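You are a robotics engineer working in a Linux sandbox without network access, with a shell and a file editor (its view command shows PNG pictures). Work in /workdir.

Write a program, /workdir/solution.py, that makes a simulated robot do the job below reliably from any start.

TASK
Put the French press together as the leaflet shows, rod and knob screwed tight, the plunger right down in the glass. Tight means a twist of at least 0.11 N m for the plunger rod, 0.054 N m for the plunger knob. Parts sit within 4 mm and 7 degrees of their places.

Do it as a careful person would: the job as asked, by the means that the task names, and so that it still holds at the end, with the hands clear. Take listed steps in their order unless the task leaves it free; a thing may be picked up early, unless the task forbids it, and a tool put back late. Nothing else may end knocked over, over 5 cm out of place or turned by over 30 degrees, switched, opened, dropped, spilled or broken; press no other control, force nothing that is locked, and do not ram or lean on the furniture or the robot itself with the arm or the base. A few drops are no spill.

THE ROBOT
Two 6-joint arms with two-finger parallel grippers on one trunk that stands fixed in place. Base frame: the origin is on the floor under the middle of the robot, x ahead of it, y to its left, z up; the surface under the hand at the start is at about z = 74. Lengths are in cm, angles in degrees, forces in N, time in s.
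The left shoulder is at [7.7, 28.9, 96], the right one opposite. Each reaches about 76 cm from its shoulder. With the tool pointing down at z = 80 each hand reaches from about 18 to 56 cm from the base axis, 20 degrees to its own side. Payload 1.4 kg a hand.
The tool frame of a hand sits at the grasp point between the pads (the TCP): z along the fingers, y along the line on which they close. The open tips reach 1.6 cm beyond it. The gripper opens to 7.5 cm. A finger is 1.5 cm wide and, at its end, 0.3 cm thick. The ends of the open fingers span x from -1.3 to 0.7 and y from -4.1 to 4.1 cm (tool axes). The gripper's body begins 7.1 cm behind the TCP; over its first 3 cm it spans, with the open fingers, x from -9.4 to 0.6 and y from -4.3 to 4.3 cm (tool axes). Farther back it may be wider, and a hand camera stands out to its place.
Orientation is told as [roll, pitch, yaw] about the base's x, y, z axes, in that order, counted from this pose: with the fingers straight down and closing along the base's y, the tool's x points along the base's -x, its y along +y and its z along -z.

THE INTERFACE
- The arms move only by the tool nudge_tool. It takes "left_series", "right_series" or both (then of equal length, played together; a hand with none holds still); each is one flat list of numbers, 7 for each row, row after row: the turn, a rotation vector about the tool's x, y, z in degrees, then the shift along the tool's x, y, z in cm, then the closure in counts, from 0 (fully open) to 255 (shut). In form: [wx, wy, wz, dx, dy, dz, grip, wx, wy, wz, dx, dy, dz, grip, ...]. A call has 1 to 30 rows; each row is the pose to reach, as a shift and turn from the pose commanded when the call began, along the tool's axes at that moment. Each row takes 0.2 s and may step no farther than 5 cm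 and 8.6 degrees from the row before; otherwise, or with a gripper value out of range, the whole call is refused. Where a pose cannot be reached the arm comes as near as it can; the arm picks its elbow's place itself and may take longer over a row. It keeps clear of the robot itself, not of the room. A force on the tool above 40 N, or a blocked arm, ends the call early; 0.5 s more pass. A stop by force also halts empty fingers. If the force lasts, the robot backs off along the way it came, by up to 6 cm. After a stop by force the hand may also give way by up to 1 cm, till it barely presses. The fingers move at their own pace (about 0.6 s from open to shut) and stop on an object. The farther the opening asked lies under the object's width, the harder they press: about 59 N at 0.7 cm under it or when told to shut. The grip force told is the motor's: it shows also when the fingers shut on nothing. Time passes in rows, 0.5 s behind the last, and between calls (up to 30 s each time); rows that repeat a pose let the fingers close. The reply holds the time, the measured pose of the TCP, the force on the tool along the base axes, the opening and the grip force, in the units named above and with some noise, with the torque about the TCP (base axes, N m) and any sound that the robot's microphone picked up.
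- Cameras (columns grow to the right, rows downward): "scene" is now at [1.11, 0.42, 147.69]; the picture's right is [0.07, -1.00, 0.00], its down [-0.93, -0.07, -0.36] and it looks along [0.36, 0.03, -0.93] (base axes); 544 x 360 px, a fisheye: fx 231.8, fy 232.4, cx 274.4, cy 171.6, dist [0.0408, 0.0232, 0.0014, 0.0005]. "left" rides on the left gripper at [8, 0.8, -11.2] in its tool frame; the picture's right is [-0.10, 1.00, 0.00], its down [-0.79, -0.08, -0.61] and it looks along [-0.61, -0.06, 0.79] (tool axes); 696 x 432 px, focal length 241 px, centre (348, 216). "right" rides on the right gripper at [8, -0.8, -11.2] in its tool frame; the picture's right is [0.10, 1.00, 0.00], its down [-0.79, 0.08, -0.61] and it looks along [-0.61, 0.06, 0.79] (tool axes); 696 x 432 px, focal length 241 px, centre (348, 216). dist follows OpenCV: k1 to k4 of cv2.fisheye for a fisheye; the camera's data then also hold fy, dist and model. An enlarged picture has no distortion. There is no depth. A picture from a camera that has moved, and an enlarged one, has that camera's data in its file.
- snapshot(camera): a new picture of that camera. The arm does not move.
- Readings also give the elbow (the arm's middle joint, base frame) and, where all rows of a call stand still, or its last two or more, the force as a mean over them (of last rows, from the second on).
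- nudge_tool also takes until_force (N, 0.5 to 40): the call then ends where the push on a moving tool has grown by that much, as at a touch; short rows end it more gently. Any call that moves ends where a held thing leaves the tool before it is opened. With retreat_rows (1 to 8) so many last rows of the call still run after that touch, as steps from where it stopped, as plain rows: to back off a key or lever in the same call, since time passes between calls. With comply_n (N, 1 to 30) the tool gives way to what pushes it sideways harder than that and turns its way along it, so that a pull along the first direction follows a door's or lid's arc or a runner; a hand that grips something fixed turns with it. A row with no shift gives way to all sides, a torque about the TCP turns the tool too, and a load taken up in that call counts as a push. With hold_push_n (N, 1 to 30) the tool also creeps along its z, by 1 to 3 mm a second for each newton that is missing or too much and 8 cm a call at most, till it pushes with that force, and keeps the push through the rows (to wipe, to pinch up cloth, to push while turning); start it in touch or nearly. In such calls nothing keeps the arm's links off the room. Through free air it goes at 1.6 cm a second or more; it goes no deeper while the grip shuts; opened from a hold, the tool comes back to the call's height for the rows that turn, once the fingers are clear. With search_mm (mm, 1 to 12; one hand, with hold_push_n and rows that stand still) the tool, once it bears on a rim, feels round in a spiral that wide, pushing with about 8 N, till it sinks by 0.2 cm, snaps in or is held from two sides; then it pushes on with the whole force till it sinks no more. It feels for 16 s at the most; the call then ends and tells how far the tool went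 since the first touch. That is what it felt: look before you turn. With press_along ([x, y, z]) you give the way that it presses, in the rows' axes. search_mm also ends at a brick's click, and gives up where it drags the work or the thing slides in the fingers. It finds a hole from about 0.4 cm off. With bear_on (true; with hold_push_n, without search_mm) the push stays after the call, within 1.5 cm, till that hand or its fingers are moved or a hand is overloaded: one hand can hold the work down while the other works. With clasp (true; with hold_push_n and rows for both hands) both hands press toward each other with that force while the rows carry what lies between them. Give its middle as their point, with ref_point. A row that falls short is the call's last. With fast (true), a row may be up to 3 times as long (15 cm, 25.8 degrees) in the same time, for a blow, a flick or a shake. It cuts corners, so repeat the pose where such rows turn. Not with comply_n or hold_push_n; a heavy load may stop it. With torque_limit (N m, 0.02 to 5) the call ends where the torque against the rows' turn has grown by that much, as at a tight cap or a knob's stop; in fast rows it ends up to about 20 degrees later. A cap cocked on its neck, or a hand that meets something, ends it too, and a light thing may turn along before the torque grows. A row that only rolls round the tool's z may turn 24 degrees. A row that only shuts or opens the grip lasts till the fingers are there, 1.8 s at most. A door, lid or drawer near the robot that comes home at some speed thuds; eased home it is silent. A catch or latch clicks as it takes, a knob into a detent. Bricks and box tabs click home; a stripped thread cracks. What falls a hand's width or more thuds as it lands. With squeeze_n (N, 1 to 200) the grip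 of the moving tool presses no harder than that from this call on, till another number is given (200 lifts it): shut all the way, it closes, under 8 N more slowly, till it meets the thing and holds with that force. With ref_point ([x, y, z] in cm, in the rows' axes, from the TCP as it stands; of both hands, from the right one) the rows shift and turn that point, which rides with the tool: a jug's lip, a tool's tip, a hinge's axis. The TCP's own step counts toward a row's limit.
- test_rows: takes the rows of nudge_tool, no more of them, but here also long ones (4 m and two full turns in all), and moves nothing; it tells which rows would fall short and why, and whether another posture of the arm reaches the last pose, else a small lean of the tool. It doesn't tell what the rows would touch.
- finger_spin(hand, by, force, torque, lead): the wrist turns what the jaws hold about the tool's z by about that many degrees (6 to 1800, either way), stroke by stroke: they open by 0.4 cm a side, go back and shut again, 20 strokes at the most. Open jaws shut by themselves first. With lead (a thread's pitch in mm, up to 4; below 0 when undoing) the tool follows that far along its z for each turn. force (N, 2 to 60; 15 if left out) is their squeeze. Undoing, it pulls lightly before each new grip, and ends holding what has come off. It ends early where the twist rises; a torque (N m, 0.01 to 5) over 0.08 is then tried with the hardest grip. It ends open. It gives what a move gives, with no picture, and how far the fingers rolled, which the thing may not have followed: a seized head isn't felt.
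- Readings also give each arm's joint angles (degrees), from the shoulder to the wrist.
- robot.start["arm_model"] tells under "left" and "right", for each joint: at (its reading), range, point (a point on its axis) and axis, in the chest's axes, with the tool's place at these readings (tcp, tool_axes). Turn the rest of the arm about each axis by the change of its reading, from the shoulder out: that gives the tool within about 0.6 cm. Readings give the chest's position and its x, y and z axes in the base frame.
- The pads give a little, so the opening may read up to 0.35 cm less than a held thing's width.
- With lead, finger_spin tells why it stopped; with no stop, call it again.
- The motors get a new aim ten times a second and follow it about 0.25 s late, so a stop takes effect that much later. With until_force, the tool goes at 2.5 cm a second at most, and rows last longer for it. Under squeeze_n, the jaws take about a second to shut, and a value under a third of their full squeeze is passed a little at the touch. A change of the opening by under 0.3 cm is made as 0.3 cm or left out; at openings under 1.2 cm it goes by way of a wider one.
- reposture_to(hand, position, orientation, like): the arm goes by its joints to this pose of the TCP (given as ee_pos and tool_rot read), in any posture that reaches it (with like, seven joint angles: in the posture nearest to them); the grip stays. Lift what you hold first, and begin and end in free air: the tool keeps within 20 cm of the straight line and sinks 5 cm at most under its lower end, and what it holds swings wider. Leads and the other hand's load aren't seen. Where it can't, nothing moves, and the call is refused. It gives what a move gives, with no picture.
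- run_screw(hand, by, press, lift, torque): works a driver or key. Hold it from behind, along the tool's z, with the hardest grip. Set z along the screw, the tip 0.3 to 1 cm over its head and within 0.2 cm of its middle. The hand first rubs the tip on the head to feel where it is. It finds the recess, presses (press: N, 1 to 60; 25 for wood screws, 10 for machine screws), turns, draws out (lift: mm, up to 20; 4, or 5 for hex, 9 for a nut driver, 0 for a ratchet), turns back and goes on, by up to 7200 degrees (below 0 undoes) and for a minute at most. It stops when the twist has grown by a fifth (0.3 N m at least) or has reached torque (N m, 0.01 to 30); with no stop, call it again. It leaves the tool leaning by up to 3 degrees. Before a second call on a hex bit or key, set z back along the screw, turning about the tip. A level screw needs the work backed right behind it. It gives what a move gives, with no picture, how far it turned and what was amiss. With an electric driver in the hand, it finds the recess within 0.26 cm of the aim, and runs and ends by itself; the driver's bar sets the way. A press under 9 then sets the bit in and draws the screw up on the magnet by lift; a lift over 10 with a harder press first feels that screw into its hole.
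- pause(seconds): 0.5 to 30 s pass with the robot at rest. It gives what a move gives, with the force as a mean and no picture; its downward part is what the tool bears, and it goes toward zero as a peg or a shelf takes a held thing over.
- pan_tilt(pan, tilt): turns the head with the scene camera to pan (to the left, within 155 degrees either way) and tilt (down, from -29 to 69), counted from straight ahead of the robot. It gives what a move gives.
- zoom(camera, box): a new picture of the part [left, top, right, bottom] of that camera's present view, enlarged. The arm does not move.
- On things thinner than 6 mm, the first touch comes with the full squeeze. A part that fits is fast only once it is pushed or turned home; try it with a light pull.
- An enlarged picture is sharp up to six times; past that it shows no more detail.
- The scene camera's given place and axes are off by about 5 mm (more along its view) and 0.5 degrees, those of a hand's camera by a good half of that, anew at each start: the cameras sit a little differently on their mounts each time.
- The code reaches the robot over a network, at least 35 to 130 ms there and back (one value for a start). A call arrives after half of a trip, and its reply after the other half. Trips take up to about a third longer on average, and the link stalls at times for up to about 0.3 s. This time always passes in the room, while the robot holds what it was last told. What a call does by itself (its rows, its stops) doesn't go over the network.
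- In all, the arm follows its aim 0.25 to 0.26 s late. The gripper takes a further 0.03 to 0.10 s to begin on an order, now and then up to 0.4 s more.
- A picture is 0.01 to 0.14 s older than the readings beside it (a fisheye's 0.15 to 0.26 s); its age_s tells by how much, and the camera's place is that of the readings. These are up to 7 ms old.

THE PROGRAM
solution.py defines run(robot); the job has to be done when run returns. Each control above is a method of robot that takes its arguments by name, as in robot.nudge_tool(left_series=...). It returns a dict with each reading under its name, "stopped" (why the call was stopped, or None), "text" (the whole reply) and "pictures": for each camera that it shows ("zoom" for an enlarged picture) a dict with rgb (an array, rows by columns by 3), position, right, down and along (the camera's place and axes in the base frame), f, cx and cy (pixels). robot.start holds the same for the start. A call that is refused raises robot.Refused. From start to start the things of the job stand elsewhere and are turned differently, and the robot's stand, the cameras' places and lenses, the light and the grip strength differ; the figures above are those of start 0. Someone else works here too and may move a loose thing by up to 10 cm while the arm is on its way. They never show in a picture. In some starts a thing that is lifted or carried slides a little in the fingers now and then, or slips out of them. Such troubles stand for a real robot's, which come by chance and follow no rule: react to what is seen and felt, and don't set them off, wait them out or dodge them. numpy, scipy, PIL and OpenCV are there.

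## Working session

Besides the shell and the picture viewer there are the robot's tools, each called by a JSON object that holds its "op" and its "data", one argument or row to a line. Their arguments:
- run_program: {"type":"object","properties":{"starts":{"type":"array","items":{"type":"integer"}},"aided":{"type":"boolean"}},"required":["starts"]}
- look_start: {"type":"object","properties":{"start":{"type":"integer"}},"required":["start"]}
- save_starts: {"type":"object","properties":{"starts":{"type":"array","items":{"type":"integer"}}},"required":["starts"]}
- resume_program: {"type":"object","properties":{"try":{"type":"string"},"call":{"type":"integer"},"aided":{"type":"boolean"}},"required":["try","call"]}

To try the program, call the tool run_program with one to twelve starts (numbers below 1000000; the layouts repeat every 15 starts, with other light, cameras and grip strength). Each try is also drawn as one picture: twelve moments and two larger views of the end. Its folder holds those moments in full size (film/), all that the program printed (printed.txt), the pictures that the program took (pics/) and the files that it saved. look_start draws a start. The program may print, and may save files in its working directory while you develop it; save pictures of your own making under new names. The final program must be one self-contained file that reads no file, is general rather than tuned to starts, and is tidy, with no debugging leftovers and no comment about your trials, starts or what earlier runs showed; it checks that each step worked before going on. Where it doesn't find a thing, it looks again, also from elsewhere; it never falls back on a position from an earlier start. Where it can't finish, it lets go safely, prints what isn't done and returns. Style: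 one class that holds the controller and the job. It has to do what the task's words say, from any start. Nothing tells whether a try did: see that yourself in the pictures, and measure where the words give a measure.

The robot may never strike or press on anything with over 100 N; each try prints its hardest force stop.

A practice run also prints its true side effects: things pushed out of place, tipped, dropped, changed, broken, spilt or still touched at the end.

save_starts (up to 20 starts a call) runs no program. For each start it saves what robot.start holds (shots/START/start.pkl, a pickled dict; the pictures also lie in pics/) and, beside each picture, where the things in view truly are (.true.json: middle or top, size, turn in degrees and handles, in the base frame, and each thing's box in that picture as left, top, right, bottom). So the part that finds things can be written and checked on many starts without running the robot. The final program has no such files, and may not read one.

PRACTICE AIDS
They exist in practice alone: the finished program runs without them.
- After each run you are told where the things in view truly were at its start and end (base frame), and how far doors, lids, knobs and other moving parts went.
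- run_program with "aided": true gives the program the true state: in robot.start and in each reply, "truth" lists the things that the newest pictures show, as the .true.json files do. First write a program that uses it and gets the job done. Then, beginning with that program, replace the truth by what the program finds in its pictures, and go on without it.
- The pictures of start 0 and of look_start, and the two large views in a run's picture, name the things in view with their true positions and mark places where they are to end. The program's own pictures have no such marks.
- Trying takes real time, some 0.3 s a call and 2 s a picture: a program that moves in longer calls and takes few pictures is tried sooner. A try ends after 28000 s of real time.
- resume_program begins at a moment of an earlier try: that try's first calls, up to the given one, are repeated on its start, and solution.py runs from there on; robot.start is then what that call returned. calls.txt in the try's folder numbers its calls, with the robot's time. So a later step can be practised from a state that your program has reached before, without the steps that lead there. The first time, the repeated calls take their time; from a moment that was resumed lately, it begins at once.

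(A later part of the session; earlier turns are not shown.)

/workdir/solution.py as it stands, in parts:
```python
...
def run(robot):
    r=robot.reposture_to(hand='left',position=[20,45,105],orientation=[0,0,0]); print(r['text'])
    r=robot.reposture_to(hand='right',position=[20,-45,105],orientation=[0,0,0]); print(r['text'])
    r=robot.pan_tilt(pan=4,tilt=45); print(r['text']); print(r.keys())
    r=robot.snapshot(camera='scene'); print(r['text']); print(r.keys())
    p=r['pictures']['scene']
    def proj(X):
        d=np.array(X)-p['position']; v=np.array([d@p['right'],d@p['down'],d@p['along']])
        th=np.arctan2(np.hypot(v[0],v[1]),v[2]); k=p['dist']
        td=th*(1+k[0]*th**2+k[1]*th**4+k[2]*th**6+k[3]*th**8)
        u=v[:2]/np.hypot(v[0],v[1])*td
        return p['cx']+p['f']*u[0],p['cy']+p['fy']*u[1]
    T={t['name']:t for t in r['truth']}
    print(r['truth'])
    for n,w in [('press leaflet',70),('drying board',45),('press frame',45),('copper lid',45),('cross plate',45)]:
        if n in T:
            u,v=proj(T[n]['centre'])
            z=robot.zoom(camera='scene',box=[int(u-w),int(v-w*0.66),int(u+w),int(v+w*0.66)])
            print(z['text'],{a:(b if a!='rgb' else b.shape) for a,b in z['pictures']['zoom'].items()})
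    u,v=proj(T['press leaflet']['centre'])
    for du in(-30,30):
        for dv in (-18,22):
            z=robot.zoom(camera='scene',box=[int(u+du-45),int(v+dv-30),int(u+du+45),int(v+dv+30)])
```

{"op": "run_program", "data": {
  "starts": [0],
  "aided": true
}}

```text
start 0: the program crashed; ended at 0 s after 1 calls; force stops 0; side effects: none; picture: runs/003_start0/film.png
truly, at the start (base frame, cm): press frame middle [45.4, -16.9, 78.4], turned -138.0 degrees; glass beaker middle [62.4, -31.6, 80.1], turned 131.0 degrees; cross plate middle [56.6, -0.8, 75.8], turned 88.0 degrees; silver mesh middle [49.7, 19.9, 76.2], turned -79.0 degrees; red spacer middle [51.4, 11.0, 76.2], turned -79.0 degrees; gold mesh middle [40.9, 18.1, 76.2], turned -79.0 degrees; spiral plate middle [42.6, 9.3, 76.3], turned -79.0 degrees; splash guard middle [27.0, 4.1, 75.2], turned 120.0 degrees; copper lid middle [25.8, -19.7, 75.3], turned -129.0 degrees; guide bush middle [54.9, -9.7, 74.4], turned -10.0 degrees; plunger rod middle [57.0, 16.7, 83.1], turned -169.0 degrees; plunger knob middle [33.6, -7.2, 75.5], turned 25.0 degrees; drying board middle [48.6, 15.1, 75.3], turned -79.0 degrees; press leaflet middle [73.5, 6.4, 87.3], turned -87.0 degrees
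truly, at the end (base frame, cm): press frame middle [45.4, -16.9, 78.4], turned -138.0 degrees; glass beaker middle [62.4, -31.6, 80.1], turned 131.0 degrees; cross plate middle [56.6, -0.8, 75.8], turned 88.0 degrees; silver mesh middle [49.7, 19.9, 76.2], turned -79.0 degrees; red spacer middle [51.4, 11.0, 76.2], turned -79.0 degrees; gold mesh middle [40.9, 18.1, 76.2], turned -79.0 degrees; spiral plate middle [42.6, 9.3, 76.3], turned -79.0 degrees; splash guard middle [27.0, 4.1, 75.2], turned 120.0 degrees; copper lid middle [25.8, -19.7, 75.3], turned -129.0 degrees; guide bush middle [54.9, -9.7, 74.4], turned -10.0 degrees; plunger rod middle [57.0, 16.7, 83.1], turned -169.0 degrees; plunger knob middle [33.6, -7.2, 75.5], turned 25.0 degrees; drying board middle [48.6, 15.1, 75.3], turned -79.0 degrees; press leaflet middle [73.5, 6.4, 87.3], turned -87.0 degrees
Traceback (most recent call last):
  File "solution.py", line 4, in run
    r=robot.reposture_to(hand='left',position=[20,45,105],orientation=[0,0,0]); print(r['text'])
Refused: it found no way there; nothing moved
```

```bash
cd /workdir; sed -i 's/position=\[20,45,105\]/position=[25,48,98]/; s/position=\[20,-45,105\]/position=[25,-48,98]/' solution.py
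```

```text
(no output)
```

{"op": "run_program", "data": {
  "starts": [0],
  "aided": true
}}

```text
start 0: the program crashed; ended at 5 s after 8 calls; force stops 1, the hardest at 83 N; side effects: none; picture: runs/004_start0/film.png
truly, at the start (base frame, cm): press frame middle [45.4, -16.9, 78.4], turned -138.0 degrees; glass beaker middle [62.4, -31.6, 80.1], turned 131.0 degrees; cross plate middle [56.6, -0.8, 75.8], turned 88.0 degrees; silver mesh middle [49.7, 19.9, 76.2], turned -79.0 degrees; red spacer middle [51.4, 11.0, 76.2], turned -79.0 degrees; gold mesh middle [40.9, 18.1, 76.2], turned -79.0 degrees; spiral plate middle [42.6, 9.3, 76.3], turned -79.0 degrees; splash guard middle [27.0, 4.1, 75.2], turned 120.0 degrees; copper lid middle [25.8, -19.7, 75.3], turned -129.0 degrees; guide bush middle [54.9, -9.7, 74.4], turned -10.0 degrees; plunger rod middle [57.0, 16.7, 83.1], turned -169.0 degrees; plunger knob middle [33.6, -7.2, 75.5], turned 25.0 degrees; drying board middle [48.6, 15.1, 75.3], turned -79.0 degrees; press leaflet middle [73.5, 6.4, 87.3], turned -87.0 degrees
truly, at the end (base frame, cm): press frame middle [45.4, -16.9, 78.4], turned -138.0 degrees; glass beaker middle [62.4, -31.6, 80.1], turned 131.0 degrees; cross plate middle [56.6, -0.8, 75.8], turned 88.0 degrees; silver mesh middle [49.7, 19.9, 76.2], turned -79.0 degrees; red spacer middle [51.4, 11.0, 76.2], turned -79.0 degrees; gold mesh middle [40.9, 18.1, 76.2], turned -79.0 degrees; spiral plate middle [42.6, 9.3, 76.3], turned -79.0 degrees; splash guard middle [27.0, 4.1, 75.2], turned 120.0 degrees; copper lid middle [25.8, -19.7, 75.3], turned -129.0 degrees; guide bush middle [54.9, -9.7, 74.4], turned -10.0 degrees; plunger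 rod middle [57.0, 16.7, 83.1], turned -169.0 degrees; plunger knob middle [33.6, -7.2, 75.5], turned 25.0 degrees; price sign middle [28.0, -57.0, 77.0], turned -86.0 degrees; slate middle [44.0, -56.0, 74.7], turned -90.0 degrees; drying board middle [48.6, 15.1, 75.3], turned -79.0 degrees
8, -19.7, 75.3], 'size': [6.5, 6.5, 2.7], 'yaw': -129.0, 'tilt': 0, 'foot_top_z': [74.0, 76.7]}, {'name': 'guide bush', 'centre': [54.9, -9.7, 74.4], 'size': [1.6, 1.5, 0.9], 'yaw': -10.0, 'tilt': 0, 'foot_top_z': [74.0, 74.9]}, {'name': 'plunger rod', 'centre': [57.0, 16.7, 83.1], 'size': [1.6, 1.6, 16.7], 'yaw': -169.0, 'tilt': 0, 'foot_top_z': [74.8, 91.5]}, {'name': 'plunger knob', 'centre': [33.6, -7.2, 75.5], 'size': [2.7, 2.7, 3.0], 'yaw': 25.0, 'tilt': 0, 'foot_top_z': [74.0, 77.0]}, {'name': 'price sign', 'centre': [28.0, -57.0, 77.0], 'size': [8.0, 3.0, 6.0], 'yaw': -86.0, 'tilt': 0, 'foot_top_z': [74.0, 80.0]}, {'name': 'slate', 'centre': [44.0, -56.0, 74.7], 'size': [11.0, 18.0, 1.4], 'yaw': -90.0, 'tilt': 0, 'foot_top_z': [74.0, 75.4]}, {'name': 'drying board', 'centre': [48.6, 15.1, 75.3], 'size': [17.0, 22.0, 2.6], 'yaw': -79.0, 'tilt': 0, 'foot_top_z': [74.0, 76.6]}]
5.66 times; it has an f, cx and cy of its own {'position': array([  3.75,   0.57, 150.63]), 'right': array([ 0.069 , -0.9976,  0.    ]), 'down': array([-0.7072, -0.0489, -0.7053]), 'along': array([ 0.7036,  0.0487, -0.7089]), 'f': 1310.9, 'cx': 458.0, 'cy': -53.2, 'age_s': 0.198, 'rgb': (544, 544, 3)}
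5.37 times; it has an f, cx and cy of its own {'position': array([  3.75,   0.57, 150.63]), 'right': array([ 0.069 , -0.9976,  0.    ]), 'down': array([-0.7072, -0.0489, -0.7053]), 'along': array([ 0.7037,  0.0487, -0.7089]), 'f': 1245.9, 'cx': -63.1, 'cy': -87.9, 'age_s': 0.212, 'rgb': (544, 544, 3)}
4.78 times; it has an f, cx and cy of its own {'position': array([  3.75,   0.57, 150.63]), 'right': array([ 0.069 , -0.9976,  0.    ]), 'down': array([-0.7072, -0.0489, -0.7053]), 'along': array([ 0.7037,  0.0487, -0.7089]), 'f': 1107.3, 'cx': -108.1, 'cy': -380.6, 'age_s': 0.192, 'rgb': (544, 544, 3)}
5.81 times; it has an f, cx and cy of its own {'position': array([  3.75,   0.57, 150.63]), 'right': array([ 0.069 , -0.9976,  0.    ]), 'down': array([-0.7072, -0.0489, -0.7053]), 'along': array([ 0.7037,  0.0487, -0.7089]), 'f': 1346.0, 'cx': 194.1, 'cy': 37.3, 'age_s': 0.216, 'rgb': (544, 544, 3)}
Traceback (most recent call last):
  File "solution.py", line 22, in run
    u,v=proj(T['press leaflet']['centre'])
             ~^^^^^^^^^^^^^^^^^
KeyError: 'press leaflet'
```

```bash
cd /workdir; head -c 5000 runs/004_start0/printed.txt; ls runs/004_start0 runs/004_start0/*/; cat runs/004_start0/calls.txt
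```

```text
clock: 1.5
left_ee_pos: [32.72, 38.67, 98.19]
left_tool_rot: [0.6, -1.1, 0.1]
left_contact_force: [-0.2, -0.7, 0.1]
left_wrist_torque: [-0.01, 0.01, -0.03]
left_grip_width: 7.5
left_grip_force: 0.1
left_joint angles: [-15.4, 10.0, 0.0, 93.1, 75.7, 90.3, -15.3]
left_elbow: [12.29, 31.81, 122.0]
right_ee_pos: [28.97, -16.79, 98.44]
right_tool_rot: [-0.1, -0.3, 0.1]
right_contact_force: [0.9, -0.2, 0.1]
right_wrist_torque: [0.01, 0.0, -0.02]
right_grip_width: 7.5
right_grip_force: 0.0
right_joint angles: [25.9, 6.7, 0.0, 96.5, 76.6, 90.2, 25.8]
right_elbow: [10.6, -27.8, 122.2]
chest position: [0.0, 0.02, 96.0]
chest axes: [[1.0, 0.0001, 0.0], [-0.0001, 1.0, 0.0], [0.0, 0.0, 1.0]]
head pan, tilt: [4.2, 68.8]
stops so far: 1, the hardest at 83 N
stopped (left hand): the force on the tool passed its limit at 83 N (the readings are from after the stop); the commanded pose is now the measured one
clock: 3.0
left_ee_pos: [32.73, 38.62, 98.19]
left_tool_rot: [0.7, -1.0, 0.0]
left_contact_force: [-1.1, -1.0, 0.2]
left_wrist_torque: [-0.02, -0.07, 0.0]
left_grip_width: 7.5
left_grip_force: 0.0
left_joint angles: [-15.3, 10.0, 0.0, 93.1, 75.8, 90.4, -15.3]
left_elbow: [12.39, 31.71, 122.01]
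right_ee_pos: [25.26, -48.3, 97.89]
right_tool_rot: [-0.6, 0.0, 0.1]
right_contact_force: [2.1, -1.4, 1.2]
right_wrist_torque: [-0.04, 0.01, -0.02]
right_grip_width: 7.5
right_grip_force: 0.1
right_joint angles: [-37.4, 5.5, 0.0, 99.1, 75.1, 90.4, -37.6]
right_elbow: [9.58, -32.68, 122.28]
chest position: [0.0, 0.02, 96.0]
chest axes: [[1.0, -0.0001, 0.0], [0.0001, 1.0, 0.0], [0.0, 0.0, 1.0]]
head pan, tilt: [4.2, 68.8]
stops so far: 1, the hardest at 83 N
clock: 4.3
left_ee_pos: [32.72, 38.64, 98.19]
left_tool_rot: [0.7, -1.0, 0.0]
left_contact_force: [-0.9, -0.9, -0.2]
left_wrist_torque: [-0.02, 0.0, -0.02]
left_grip_width: 7.5
left_grip_force: 0.2
left_joint angles: [-15.3, 10.0, 0.0, 93.1, 75.8, 90.4, -15.3]
left_elbow: [12.39, 31.71, 122.01]
right_ee_pos: [25.23, -48.29, 97.89]
right_tool_rot: [-0.6, 0.0, 0.1]
right_contact_force: [1.2, -1.6, -0.7]
right_wrist_torque: [-0.06, 0.02, -0.02]
right_grip_width: 7.5
right_grip_force: 0.0
right_joint angles: [-37.5, 5.5, 0.0, 99.1, 75.1, 90.5, -37.5]
right_elbow: [9.58, -32.68, 122.28]
chest position: [0.0, 0.02, 96.0]
chest axes: [[1.0, 0.0, 0.0], [0.0, 1.0, 0.0], [0.0, 0.0, 1.0]]
head pan, tilt: [4.0, 45.2]
stops so far: 1, the hardest at 83 N
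dict_keys(['stopped', 'text', 'clock', 'left_ee_pos', 'left_tool_rot', 'left_contact_force', 'left_wrist_torque', 'left_grip_width', 'left_grip_force', 'left_joint angles', 'left_elbow', 'right_ee_pos', 'right_tool_rot', 'right_contact_force', 'right_wrist_torque', 'right_grip_width', 'right_grip_force', 'right_joint angles', 'right_elbow', 'chest position', 'chest axes', 'head pan, tilt', 'stops so far', 'truth', 'pictures'])
taken
dict_keys(['stopped', 'text', 'taken', 'truth', 'pictures'])
[{'name': 'press frame', 'centre': [45.4, -16.9, 78.4], 'size': [12.2, 7.3, 8.8], 'yaw': -138.0, 'tilt': 0, 'foot_top_z': [74.0, 82.8], 'handles': [[41.6, -20.3, 78.8]]}, {'name': 'glass beaker', 'centre': [62.4, -31.6, 80.1], 'size': [6.6, 6.6, 12.2], 'yaw': 131.0, 'tilt': 0, 'foot_top_z': [74.0, 86.2]}, {'name': 'cross plate', 'centre': [56.6, -0.8, 75.8], 'size': [5.8, 5.8, 3.6], 'yaw': 88.0, 'tilt': 0, 'foot_top_z': [74.0, 77.6]}, {'name': 'silver mesh', 'centre': [49.7, 19.9, 76.2], 'size': [5.8, 5.8, 0.4], 'yaw': -79.0, 'tilt': 0, 'foot_top_z': [76.0, 76.4]}, {'name': 'red spacer', 'centre': [51.4, 11.0, 76.2], 'size': [5.8, 5.8, 0.4], 'yaw': -79.0, 'tilt': 0, 'foot_top_z': [76.0, 76.4]}, {'name': 'gold mesh', 'centre': [40.9, 18.1, 76.2], 'size': [5.8, 5.8, 0.4], 'yaw': -79.0, 'tilt': 0, 'foot_top_z': [76.0, 76.4]}, {'name': 'spiral plate', 'centre': [42.6, 9.3, 76.3], 'size': [5.8, 5.8, 0.6], 'yaw': -79.0, 'tilt': 0, 'foot_top_z': [76.0, 76.6]}, {'name': 'splash guard', 'centre': [27.0, 4.1, 75.2], 'size': [6.6, 6.6, 2.4], 'yaw': 120.0, 'tilt': 0, 'foot_top_z': [74.0, 76.4]}, {'name': 'copper lid', 'centre': [25.8, -19.7, 75.3], 'size': [6.5, 6.5, 2.7], 'yaw': -129.0, 'tilt': 0, 'foot_top_z': [74.0, 76.7]}, {'name': 'guide bush', 'centre': [54.9, -9.7, 74.4], 'size': [1.6, 1.5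, 0.9], 'yaw': -10.0, 'tilt': 0, 'foot_top_z': [74.0, 74.9]}, {'name': 'plunger rod', 'centre': [57.0, 16.7, 83.1], 'size': [1.6, 1.6, 16.7], 'yaw': -169.0, 'tilt': 0, 'foot_top_z': [74.8, 91.5]}, {'name': 'plunger knob', 'centre': [33.6, -7.2, 75.5], 'size': [2.7, 2.7, 3.0], 'yaw': 25.0, 'tilt': 0, 'foot_top_z': [74.0, 77.0]}, {'name': 'price sign', 'centre': [28.0, -57.0, 77.0], 'size': [8.0, 3.0, 6.0], 'yaw': -86.0, 'tilt': 0, 'foot_top_z': [74.0, 80.0]}, {'name': 'slate', 'centre': [44.0, -56.0, 74.7], 'size': [11.0, 18.0, 1.4], 'yaw': -90.0, 'tilt': 0, 'foot_top_z': [74.0, 75.4]}, {'name': 'drying board', 'centre': [48.6, 15.1, 75.3], 'size': [17.0, 22.0, 2.6], 'yaw': -79.0, 'tilt': 0, 'foot_top_z': [74.0, 76.6]}]
5.66 times; it has an f, cx and cy of its own {'position'runs/004_start0:
calls.txt
film
film.png
pics
printed.txt
solution.py

runs/004_start0/film/:
00_0s.png
01_0s.png
02_0s.png
03_4s.png
04_4s.png
05_4s.png
06_4s.png
07_4s.png
08_4s.png
09_5s.png
10_5s.png
11_5s.png

runs/004_start0/pics/:
000_left.json
000_left.png
000_right.json
000_right.png
000_scene.json
000_scene.png
004_scene.json
004_scene.png
005_zoom.json
005_zoom.png
006_zoom.json
006_zoom.png
007_zoom.json
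007_zoom.png
008_zoom.json
008_zoom.png
1 1.5 s reposture_to
2 3.0 s reposture_to
3 4.3 s pan_tilt
4 4.4 s snapshot
5 4.5 s zoom
6 4.6 s zoom
7 4.7 s zoom
8 4.7 s zoom
```

View /workdir/runs/004_start0/film.png

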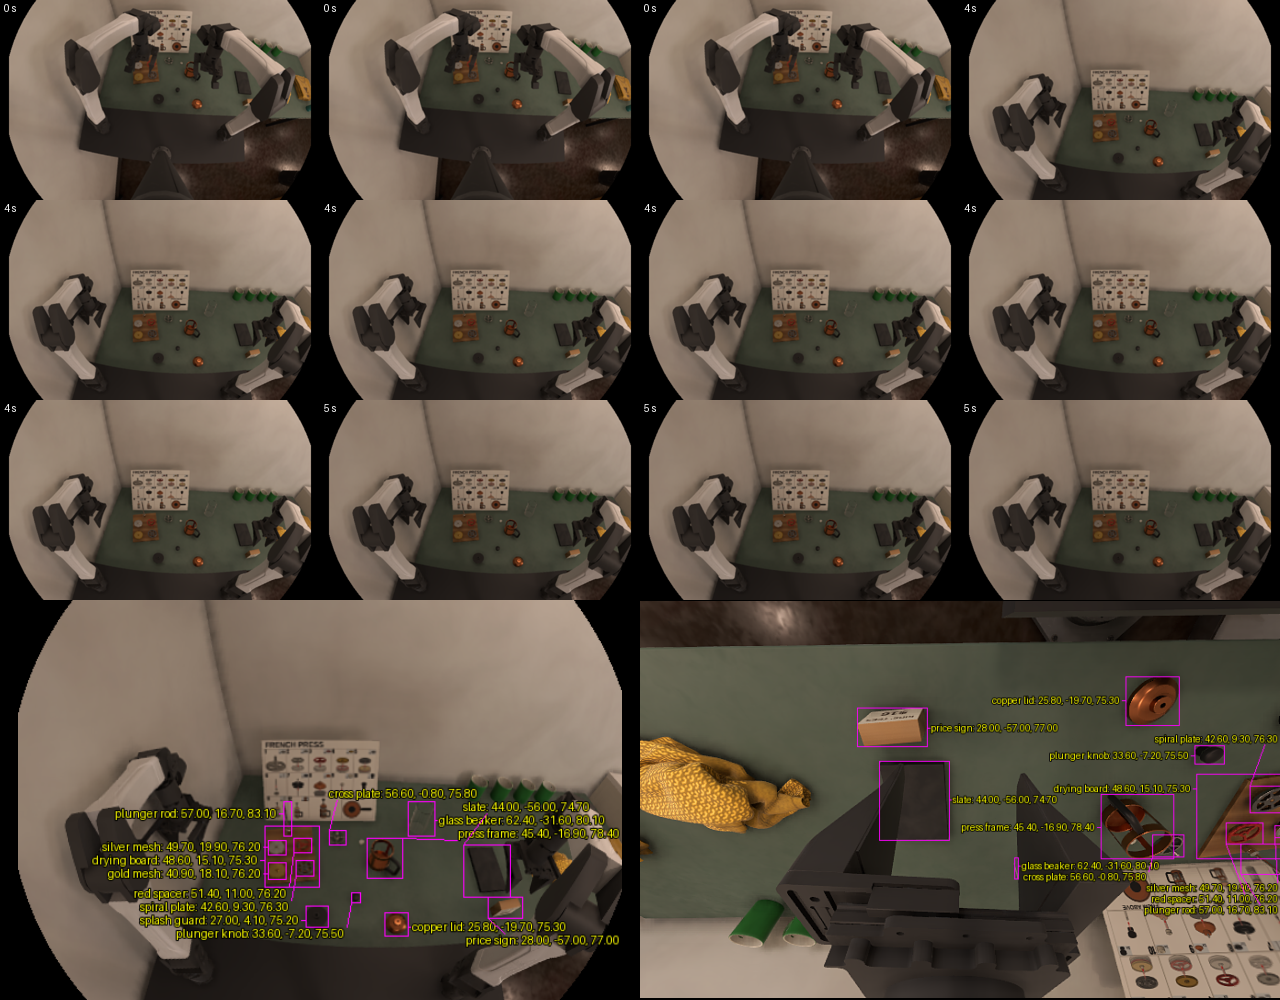

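```bash
cd /workdir; cat > solution.py <<'E'
import numpy as np, pickle
from PIL import Image
def run(robot):
    r=robot.reposture_to(hand='left',position=[27,26,98],orientation=[0,0,0])
    r=robot.reposture_to(hand='right',position=[25,-40,98],orientation=[0,0,0])
    r=robot.pan_tilt(pan=4,tilt=45)
    r=robot.snapshot(camera='scene')
    p=r['pictures']['scene']
    def proj(X):
        d=np.array(X)-p['position']; v=np.array([d@p['right'],d@p['down'],d@p['along']])
        th=np.arctan2(np.hypot(v[0],v[1]),v[2]); k=p['dist']
        td=th*(1+k[0]*th**2+k[1]*th**4+k[2]*th**6+k[3]*th**8)
        u=v[:2]/np.hypot(v[0],v[1])*td
        return p['cx']+p['f']*u[0],p['cy']+p['fy']*u[1]
    u,v=proj([73.5,6.4,87.3])
    z=robot.zoom(camera='scene',box=[int(u-60),int(v-60),int(u+60),int(v+60)])
    for du in(-25,25):
        for dv in (-18,18):
            z=robot.zoom(camera='scene',box=[int(u+du-30),int(v+dv-30),int(u+du+30),int(v+dv+30)])
    r=robot.reposture_to(hand='right',position=[48,0,100],orientation=[0,-90,0]); print(r['text'])
    r=robot.snapshot(camera='right')
    z=robot.zoom(camera='right',box=[100,0,600,400])
E
```

```text
(no output)
```

{"op": "run_program", "data": {
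  "starts": [0],
  "aided": true
}}

```text
start 0: the program ran to its end; ended at 6 s after 12 calls; force stops 0; side effects: none; picture: runs/005_start0/film.png
truly, at the start (base frame, cm): press frame middle [45.4, -16.9, 78.4], turned -138.0 degrees; glass beaker middle [62.4, -31.6, 80.1], turned 131.0 degrees; cross plate middle [56.6, -0.8, 75.8], turned 88.0 degrees; silver mesh middle [49.7, 19.9, 76.2], turned -79.0 degrees; red spacer middle [51.4, 11.0, 76.2], turned -79.0 degrees; gold mesh middle [40.9, 18.1, 76.2], turned -79.0 degrees; spiral plate middle [42.6, 9.3, 76.3], turned -79.0 degrees; splash guard middle [27.0, 4.1, 75.2], turned 120.0 degrees; copper lid middle [25.8, -19.7, 75.3], turned -129.0 degrees; guide bush middle [54.9, -9.7, 74.4], turned -10.0 degrees; plunger rod middle [57.0, 16.7, 83.1], turned -169.0 degrees; plunger knob middle [33.6, -7.2, 75.5], turned 25.0 degrees; drying board middle [48.6, 15.1, 75.3], turned -79.0 degrees; press leaflet middle [73.5, 6.4, 87.3], turned -87.0 degrees
truly, at the end (base frame, cm): press frame middle [45.4, -16.9, 78.4], turned -138.0 degrees; glass beaker middle [62.4, -31.6, 80.1], turned 131.0 degrees; cross plate middle [56.6, -0.8, 75.8], turned 88.0 degrees; silver mesh middle [49.7, 19.9, 76.2], turned -79.0 degrees; red spacer middle [51.4, 11.0, 76.2], turned -79.0 degrees; gold mesh middle [40.9, 18.1, 76.2], turned -79.0 degrees; spiral plate middle [42.6, 9.3, 76.3], turned -79.0 degrees; splash guard middle [27.0, 4.1, 75.2], turned 120.0 degrees; copper lid middle [25.8, -19.7, 75.3], turned -129.0 degrees; plunger rod middle [57.0, 16.7, 83.1], turned -169.0 degrees; plunger knob middle [33.6, -7.2, 75.5], turned 25.0 degrees; drying board middle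 [48.6, 15.1, 75.3], turned -79.0 degrees; press leaflet middle [73.5, 6.4, 87.3], turned -87.0 degrees
clock: 5.8
left_ee_pos: [27.06, 26.13, 98.02]
left_tool_rot: [0.8, 0.2, 0.1]
left_contact_force: [1.6, -0.6, 0.3]
left_wrist_torque: [0.01, 0.03, 0.0]
left_grip_width: 7.5
left_grip_force: 0.1
left_joint angles: [9.1, -2.9, 0.0, 107.4, 75.8, 90.7, 9.3]
left_elbow: [6.69, 29.91, 122.4]
right_ee_pos: [48.04, 0.07, 100.73]
right_tool_rot: [162.1, -89.7, -161.8]
right_contact_force: [0.3, -0.1, 0.5]
right_wrist_torque: [0.0, -0.01, 0.02]
right_grip_width: 7.5
right_grip_force: 0.0
right_joint angles: [49.8, 22.1, 0.0, 119.5, -52.1, 139.5, -0.3]
right_elbow: [13.69, -20.89, 120.5]
chest position: [0.0, 0.02, 96.0]
chest axes: [[1.0, 0.0001, 0.0], [-0.0001, 1.0, 0.0], [0.0, 0.0, 1.0]]
head pan, tilt: [4.1, 45.0]
```

```bash
cd /workdir; ls runs/005_start0/pics; python3 -c "
from PIL import Image
ims=[Image.open(f'runs/005_start0/pics/00{i}_zoom.png') for i in (6,8,7,9)]
print([i.size for i in ims])
W=Image.new('RGB',(1088,1088))
for k,i in enumerate(ims): W.paste(i,((k%2)*544,(k//2)*544))
W.save('/tmp/a.png')"
```

```text
000_left.json
000_left.png
000_right.json
000_right.png
000_scene.json
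000_scene.png
004_scene.json
004_scene.png
005_zoom.json
005_zoom.png
006_zoom.json
006_zoom.png
007_zoom.json
007_zoom.png
008_zoom.json
008_zoom.png
009_zoom.json
009_zoom.png
011_right.json
011_right.png
012_zoom.json
012_zoom.png
[(544, 544), (544, 544), (544, 544), (544, 544)]
```

View /tmp/a.png

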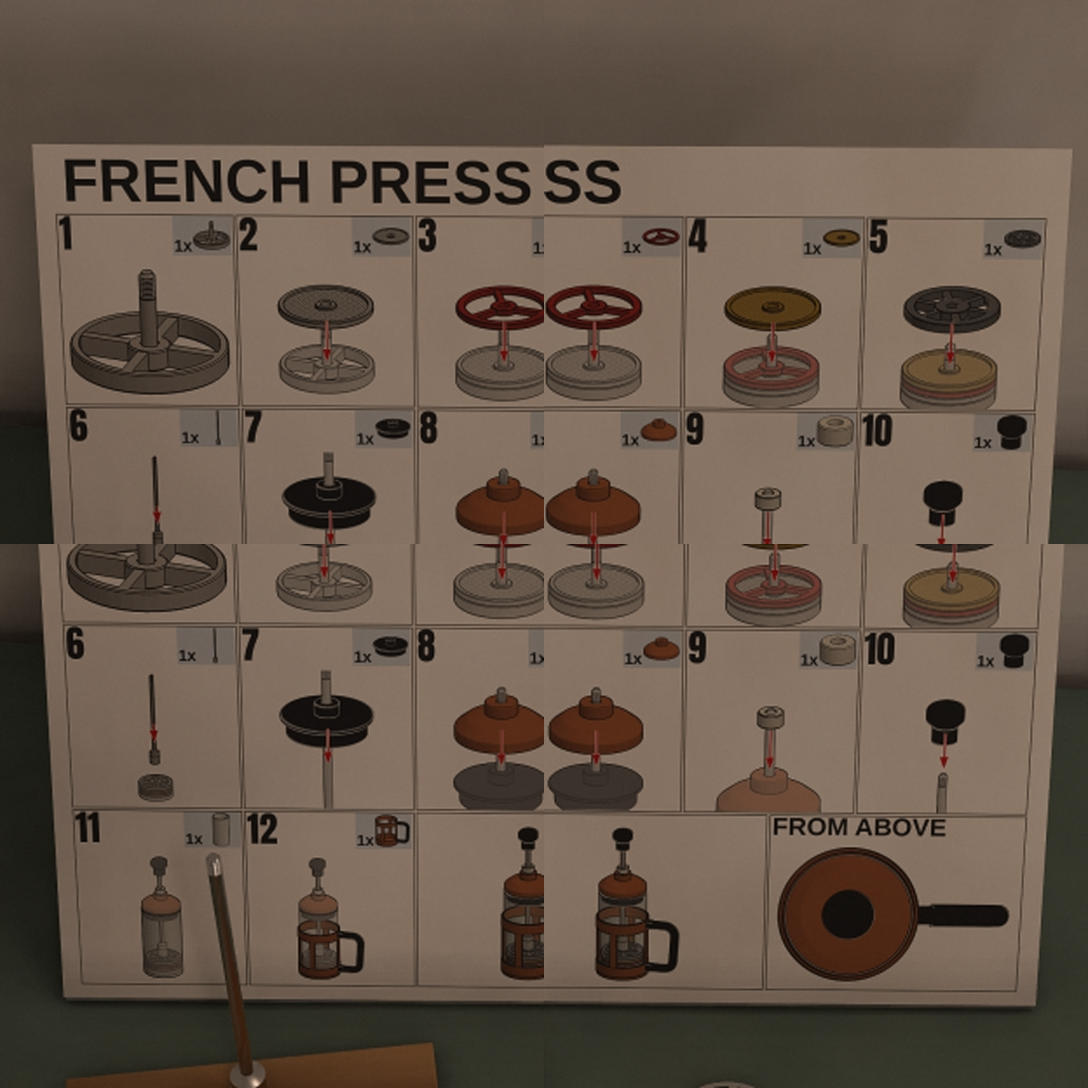

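View /workdir/runs/005_start0/pics/012_zoom.png

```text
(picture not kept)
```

```bash
cd /workdir; python3 -c "
import pickle,numpy as np,cv2
print(cv2.__version__, np.__version__)
from PIL import Image
W=Image.new('RGB',(544*3,360*5))
for s in range(15):
    d=pickle.load(open(f'shots/{s}/start.pkl','rb'))
    W.paste(Image.fromarray(d['pictures']['scene']['rgb']),((s%3)*544,(s//3)*360))
W.save('/tmp/a.png')"; python3 -c "import torch" ; which gcc g++ cc; python3 -c "import matplotlib"; python3 -c "import numba"; python3 -c "import sklearn"
```

```text
4.12.0 2.3.5Traceback (most recent call last):
  File "<string>", line 1, in <module>
    import torch
ModuleNotFoundError: No module named 'torch'
which: no gcc in (/usr/local/sbin:/usr/local/bin:/usr/sbin:/usr/bin:/sbin:/bin)
which: no g++ in (/usr/local/sbin:/usr/local/bin:/usr/sbin:/usr/bin:/sbin:/bin)
which: no cc in (/usr/local/sbin:/usr/local/bin:/usr/sbin:/usr/bin:/sbin:/bin)
Traceback (most recent call last):
  File "<string>", line 1, in <module>
    import matplotlib
ModuleNotFoundError: No module named 'matplotlib'
Traceback (most recent call last):
  File "<string>", line 1, in <module>
    import numba
ModuleNotFoundError: No module named 'numba'
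Traceback (most recent call last):
  File "<string>", line 1, in <module>
    import sklearn
ModuleNotFoundError: No module named 'sklearn'
```

View /tmp/a.png

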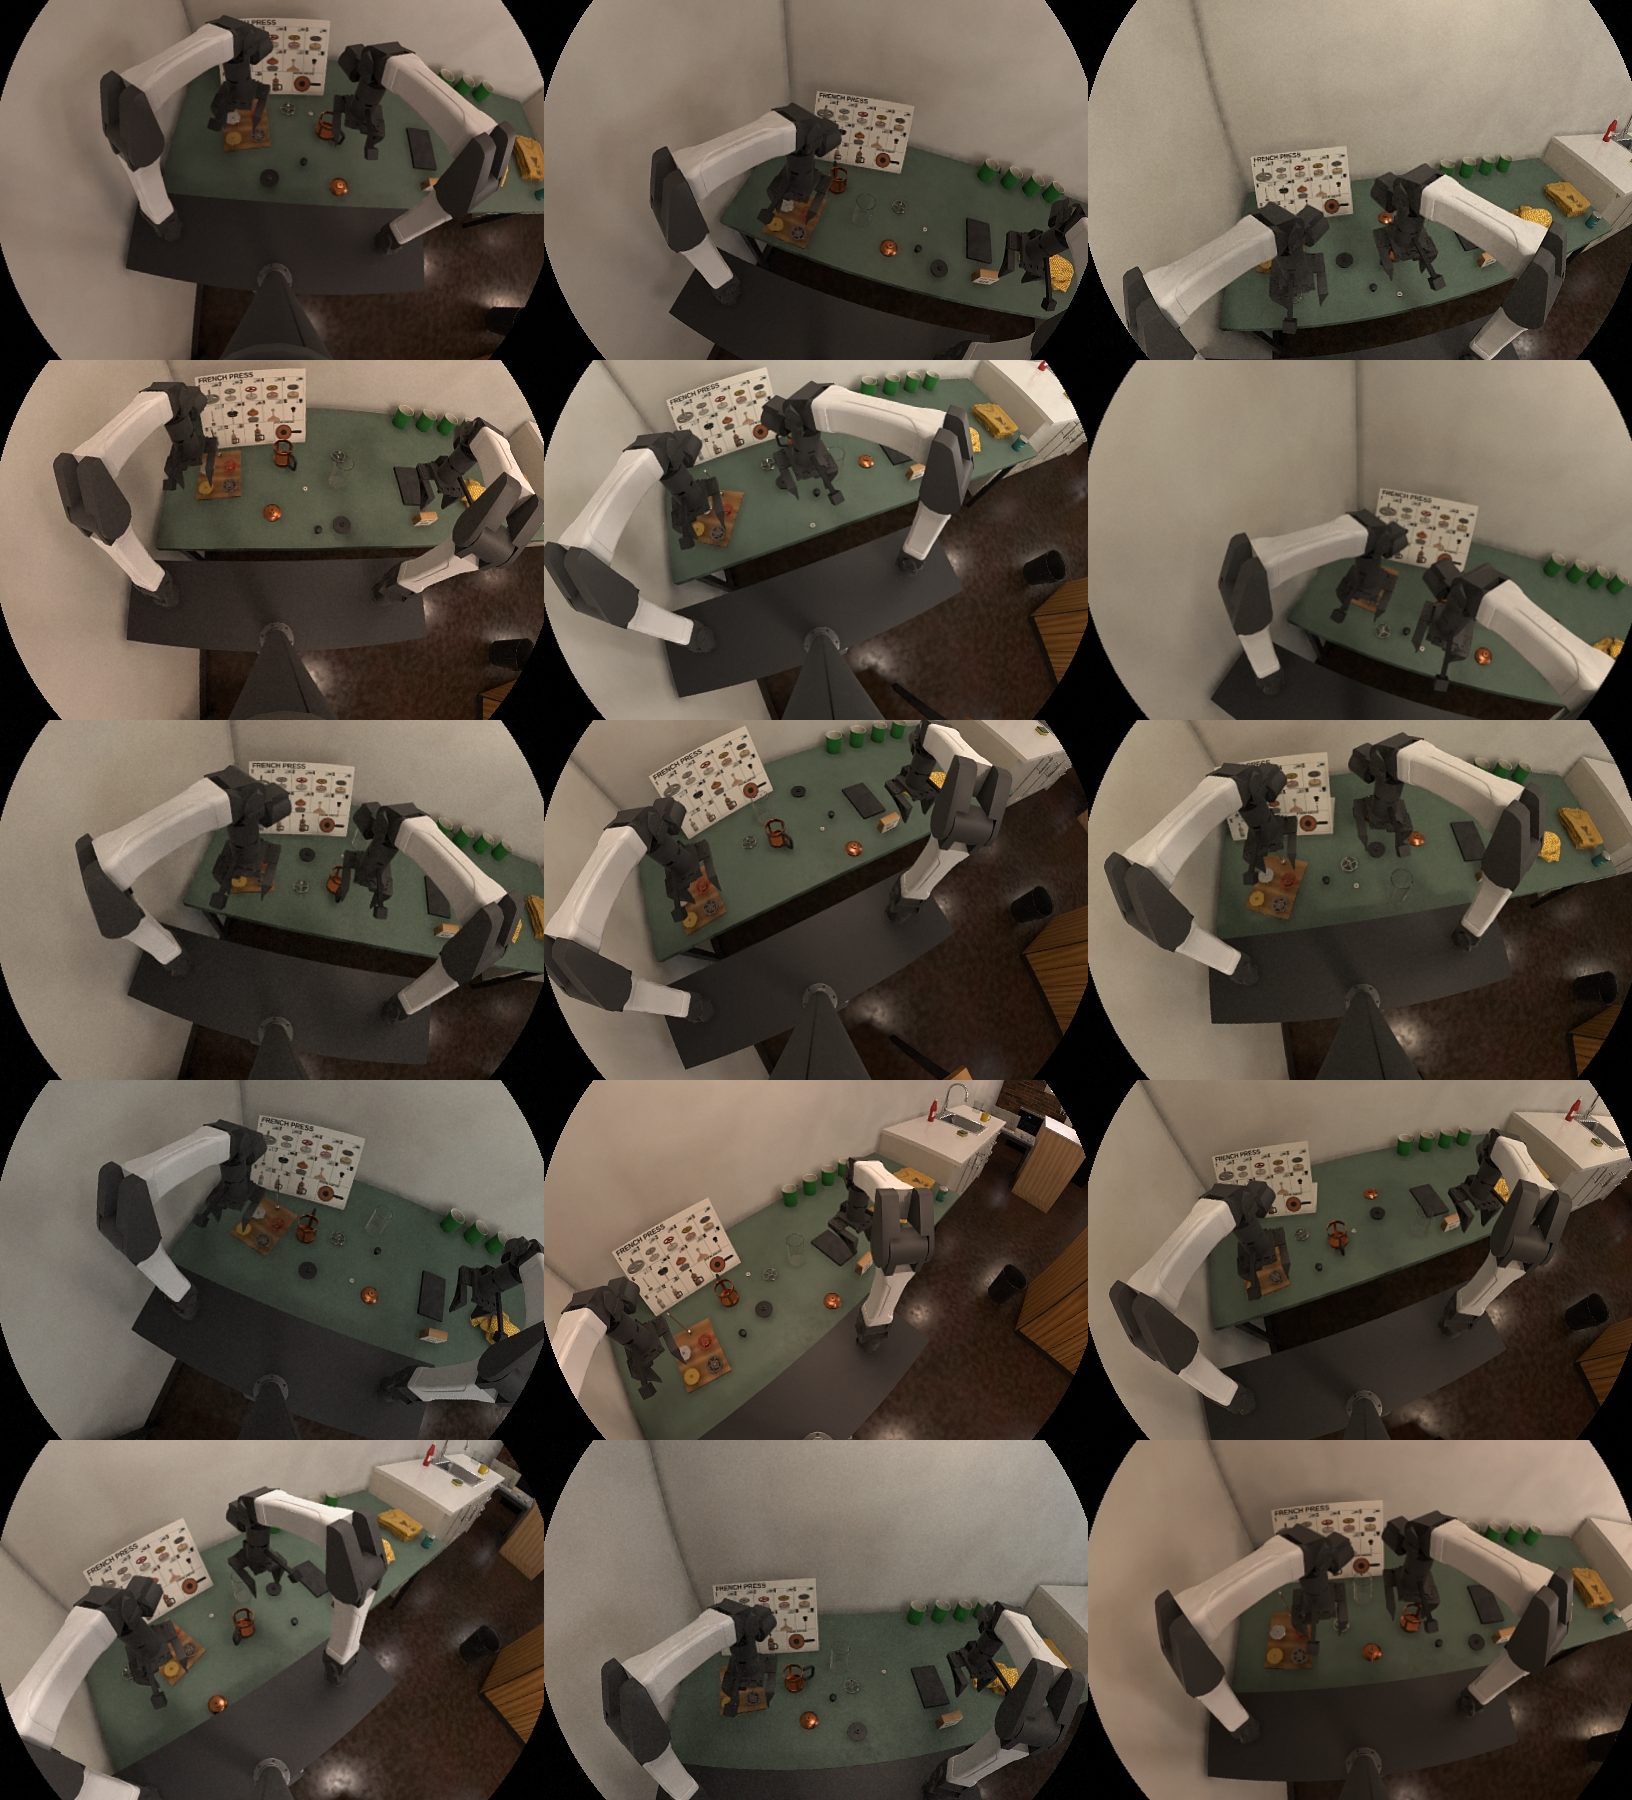

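```bash
mkdir -p /workdir/dev; cd /workdir/dev; cat > kin0.py <<'E'
import numpy as np, pickle, json, glob
from scipy.spatial.transform import Rotation as Rot
np.set_printoptions(precision=3,suppress=True,linewidth=160)
def fk(m,q):
    R=np.eye(3);t=np.zeros(3);pts=[];ax=[]
    for i in range(7):
        a=np.array(m['axis'][i]);p=np.array(m['point'][i])
        pts.append(R@p+t);ax.append(R@a)
        if i==2: continue
        Ri=Rot.from_rotvec(a/np.linalg.norm(a)*np.radians(q[i]-m['at'][i])).as_matrix()
        t=t+R@(p-Ri@p);R=R@Ri
    return R@np.array(m['tool_axes']).T,R@np.array(m['tcp'])+t,np.array(pts),np.array(ax)
if __name__=='__main__':
  for s in (0,1,7):
    d=pickle.load(open(f'../shots/{s}/start.pkl','rb'))
    for h in('left','right'):
        m=d['arm_model'][h]
        R,t,P,A=fk(m,[0,0,0,90,90,90,0]); print(s,h,t,R.ravel()); 
        if s==0: print(np.c_[P,A])
E
python3 kin0.py
cat > pnp0.py <<'E'
from kin0 import *
from scipy.optimize import least_squares
for s in range(15):
    d=pickle.load(open(f'../shots/{s}/start.pkl','rb'))
    for h in('left','right'):
        p=d['pictures'][h]; T=json.load(open(f'../shots/{s}/pics/000_{h}.true.json'))['things']
        X=[];U=[]
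        for t in T:
            if 'box' in t and t['name'] in('silver mesh','gold mesh','red spacer','spiral plate','splash guard','copper lid','plunger knob','guide bush'):
                b=t['box']; X.append(t['centre']);U.append([(b[0]+b[2])/2,(b[1]+b[3])/2])
        if len(X)<5: continue
        X=np.array(X);U=np.array(U);R0=np.array([p['right'],p['down'],p['along']]).T
        def res(x):
            R=Rot.from_rotvec(x[:3]).as_matrix()@R0; v=(X-p['position']-x[3:])@R
            return np.r_[(v[:,:2]/v[:,2:]*p['f']+[p['cx'],p['cy']]-U).ravel(),x[3:]*0.7]
        r=least_squares(res,np.zeros(6),loss='cauchy',f_scale=1)
        print(s,h,len(X),np.degrees(r.x[:3]).round(1),r.x[3:].round(1),np.median(np.abs(r.fun)).round(2),p['f'])
E
python3 pnp0.py
```

```text
0 left [28.096 30.008  8.365] [-1. -0. -0. -0.  1.  0.  0.  0. -1.]
[[ 6.    30.    -4.09   0.     0.    -1.   ]
 [ 8.003 29.996  0.     0.     1.     0.   ]
 [ 8.003 29.996  0.     0.     0.     0.   ]
 [ 8.003 29.995 26.403  0.     1.    -0.   ]
 [32.497 29.995 32.394  0.     1.    -0.   ]
 [36.445 29.999 25.002  1.    -0.    -0.   ]
 [32.504 29.999 21.463  0.    -0.     1.   ]]
0 right [ 28.098 -29.996   8.367] [-1. -0. -0. -0.  1. -0.  0. -0. -1.]
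[[  6.    -30.     -4.09    0.      0.      1.   ]
 [  8.004 -29.999  -0.     -0.      1.      0.   ]
 [  8.004 -29.999  -0.      0.      0.      0.   ]
 [  8.001 -29.998  26.399  -0.      1.     -0.   ]
 [ 32.496 -29.995  32.403  -0.      1.      0.   ]
 [ 36.45  -29.993  24.996  -1.     -0.     -0.   ]
 [ 32.5   -29.994  21.473  -0.     -0.     -1.   ]]
1 left [28.101 30.     8.369] [-1. -0. -0. -0.  1. -0.  0. -0. -1.]
1 right [ 28.101 -30.004   8.367] [-1. -0.  0.  0.  1. -0. -0. -0. -1.]
7 left [28.105 30.002  8.37 ] [-1. -0.  0. -0.  1.  0. -0.  0. -1.]
7 right [ 28.099 -29.999   8.369] [-1.  0. -0.  0.  1.  0.  0.  0. -1.]
0 left 7 [-1.   3.7 -7.9] [1.2 3.2 0.6] 0.42 240.7
0 right 8 [-1.1  1.4 -6.2] [ 1.3  0.2 -0.5] 0.22 240.7
1 left 8 [ 3.4  1.1 -1.9] [ 0.9 -0.5 -0.1] 0.35 240.7
2 left 5 [ 1.8 -0.2  1.1] [-0.   0.6 -0. ] 0.34 240.7
2 right 8 [-1.4 -3.   2.3] [-0.9  0.4 -0.5] 0.29 240.7
3 left 8 [0.5 2.  1.9] [ 0.8 -0.2  0.6] 0.28 240.7
3 right 8 [-0.1  0.7  3.7] [ 0.4 -1.2  0.3] 0.29 240.7
4 left 8 [0.8 1.5 2.4] [-0.1  0.7  0.1] 0.54 240.7
4 right 8 [ 1.3 -7.   2.8] [-1.9  0.7 -0.8] 0.48 240.7
5 left 7 [-1.9 -0.4 -1.1] [-0.6  1.3 -0.5] 0.44 240.7
5 right 7 [ 1.2 -4.4 -3.2] [-1.4  1.7 -1.2] 0.45 240.7
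6 left 7 [-0.9  0.6  1.4] [-0.6  1.  -0.1] 0.35 240.7
6 right 7 [ 1.   0.7 -0.9] [ 0.4 -0.1 -1. ] 0.2 240.7
7 left 7 [-3.2  2.2 -1.8] [1.5 0.5 1.6] 0.37 240.7
8 left 8 [-0.8 -0.7 -2.8] [-0.5  1.2 -0.1] 0.28 240.7
8 right 8 [ 2.9 -1.8 -1.3] [-0.8  0.4 -0.2] 0.3 240.7
9 left 8 [3.  0.6 0.1] [ 0.4 -0.4  0.1] 0.17 240.7
9 right 6 [-1.6 -1.4  3.1] [-0.3 -0.2 -0.5] 0.32 240.7
10 left 8 [0.7 3.6 0.1] [0.4 0.6 0.6] 0.29 240.7
10 right 7 [1.3 0.2 1.3] [ 1.4 -0.3 -0.3] 0.53 240.7
11 left 6 [ 1.3 -1.  -1.6] [-0.2  0.4 -1. ] 0.27 240.7
11 right 7 [ 2.9 -0.6 -0.4] [-0.3  0.5 -0.2] 0.2 240.7
12 left 7 [-0.1 -1.8 -2.4] [-0.5  0.4 -0. ] 0.16 240.7
12 right 7 [ 1.  -3.3  1.8] [-0.2  0.4 -1. ] 0.3 240.7
13 left 8 [ 2.9  2.5 -0.9] [0.6 0.4 0.4] 0.33 240.7
13 right 6 [-0.2 -0.6  1.6] [ 0.2 -0.5 -0.2] 0.4 240.7
14 left 7 [-0.7 -0.9 -0.4] [-0.1  2.3 -0.1] 0.49 240.7
14 right 8 [ 0.8 -1.9 -3.6] [-0.7  0.9 -0.1] 0.25 240.7
```

```bash
cd /workdir/dev; cat > lib0.py <<'E'
import numpy as np, pickle, cv2
from scipy.spatial.transform import Rotation as Rot
np.set_printoptions(precision=2,suppress=True,linewidth=160)
DOWN=np.diag([-1.,1,-1])
def Rof(rpy): return Rot.from_euler('xyz',rpy,degrees=True).as_matrix()@DOWN
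def rpy(R): return Rot.from_matrix(R@DOWN).as_euler('xyz',degrees=True)
def proj(p,X):
    d=np.atleast_2d(X)-p['position']; v=np.c_[d@p['right'],d@p['down'],d@p['along']]
    if 'dist' in p:
        r=np.hypot(v[:,0],v[:,1]);th=np.arctan2(r,v[:,2]); k=p['dist']
        td=th*(1+k[0]*th**2+k[1]*th**4+k[2]*th**6+k[3]*th**8)
        return np.c_[p['cx']+p['f']*v[:,0]/r*td,p['cy']+p['fy']*v[:,1]/r*td]
    return v[:,:2]/v[:,2:]*p['f']+[p['cx'],p['cy']]
class D:
    def __init__(s,robot): s.rb=robot; s.r=robot.start; s.log=[]
    def pose(s,h): return Rof(s.r[h+'_tool_rot']),np.array(s.r[h+'_ee_pos'])
    def go(s,h,p,R,g=0,step=3,**k):
        R0,p0=s.pose(h); w=Rot.from_matrix(R0.T@R).as_rotvec(degrees=True); d=R0.T@(np.array(p)-p0)
        n=int(min(28,max(1,np.ceil(np.linalg.norm(w)/8),np.ceil(np.linalg.norm(d)/step))))
        rows=[]
        for i in list(range(1,n+1))+[n]: rows+=[*(w*i/n),*(d*i/n),g]
        s.r=s.rb.nudge_tool(**{h+'_series':[float(x) for x in rows]},**k)
        if s.r['stopped']: print('STOP',s.r['stopped'])
        return s.r
    def zoom(s,cam,u,v,w,h=None):
        h=h or w
        return s.rb.zoom(camera=cam,box=[int(u-w),int(v-h),int(u+w),int(v+h)])['pictures']['zoom']
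E
cat > ex1.py <<'E'
def run(robot):
    d=D(robot)
    T={t['name']:t for t in robot.start['truth']}
    d.go('left',[27,26,98],Rof([0,0,0]))
    print(d.r['text'], d.r.get('pictures',{}).keys())
    d.go('right',[25,-40,98],Rof([0,0,0]))
    d.r=robot.pan_tilt(pan=-8,tilt=58)
    p=robot.snapshot(camera='scene')['pictures']['scene']
    for n in ['press frame','glass beaker','cross plate','drying board','splash guard','copper lid','guide bush','plunger knob']:
        u,v=proj(p,T[n]['centre'])[0]; d.zoom('scene',u,v,30)
    def look(h,n,pos,ori,w=58,z=None):
        d.go(h,pos,Rof(ori)); d.go(h,pos,Rof(ori))
        p=robot.snapshot(camera=h)['pictures'][h]
        for m in n:
            u,v=proj(p,T[m]['centre'])[0]
            q=d.zoom(h,u,v,w,w*0.8); print(m,u,v,q['f'],q['cx'],q['cy'],q['rgb'].shape)
    look('right',['copper lid'],[25.8,-19.7,80],[0,0,0],90)
    d.go('right',[28,-15,88],Rof([0,0,0]))
    look('right',['plunger knob'],[32,-7.2,80],[0,-20,40],60)
    d.go('right',[32,-7,92],Rof([0,-20,30]))
    look('right',['guide bush','cross plate'],[48,-4,82],[0,-30,20],60)
    d.go('right',[40,-8,98],Rof([0,-20,20]))
    d.go('right',[28,-25,98],Rof([0,0,0]))
    look('left',['gold mesh','spiral plate','red spacer','silver mesh'],[41,16,83],[0,-25,0],80)
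    d.go('left',[35,12,92],Rof([0,0,0]))
    look('left',['splash guard'],[27,4,80],[0,0,-40],90)
E
cat lib0.py ex1.py > ../solution.py
```

```text
(no output)
```

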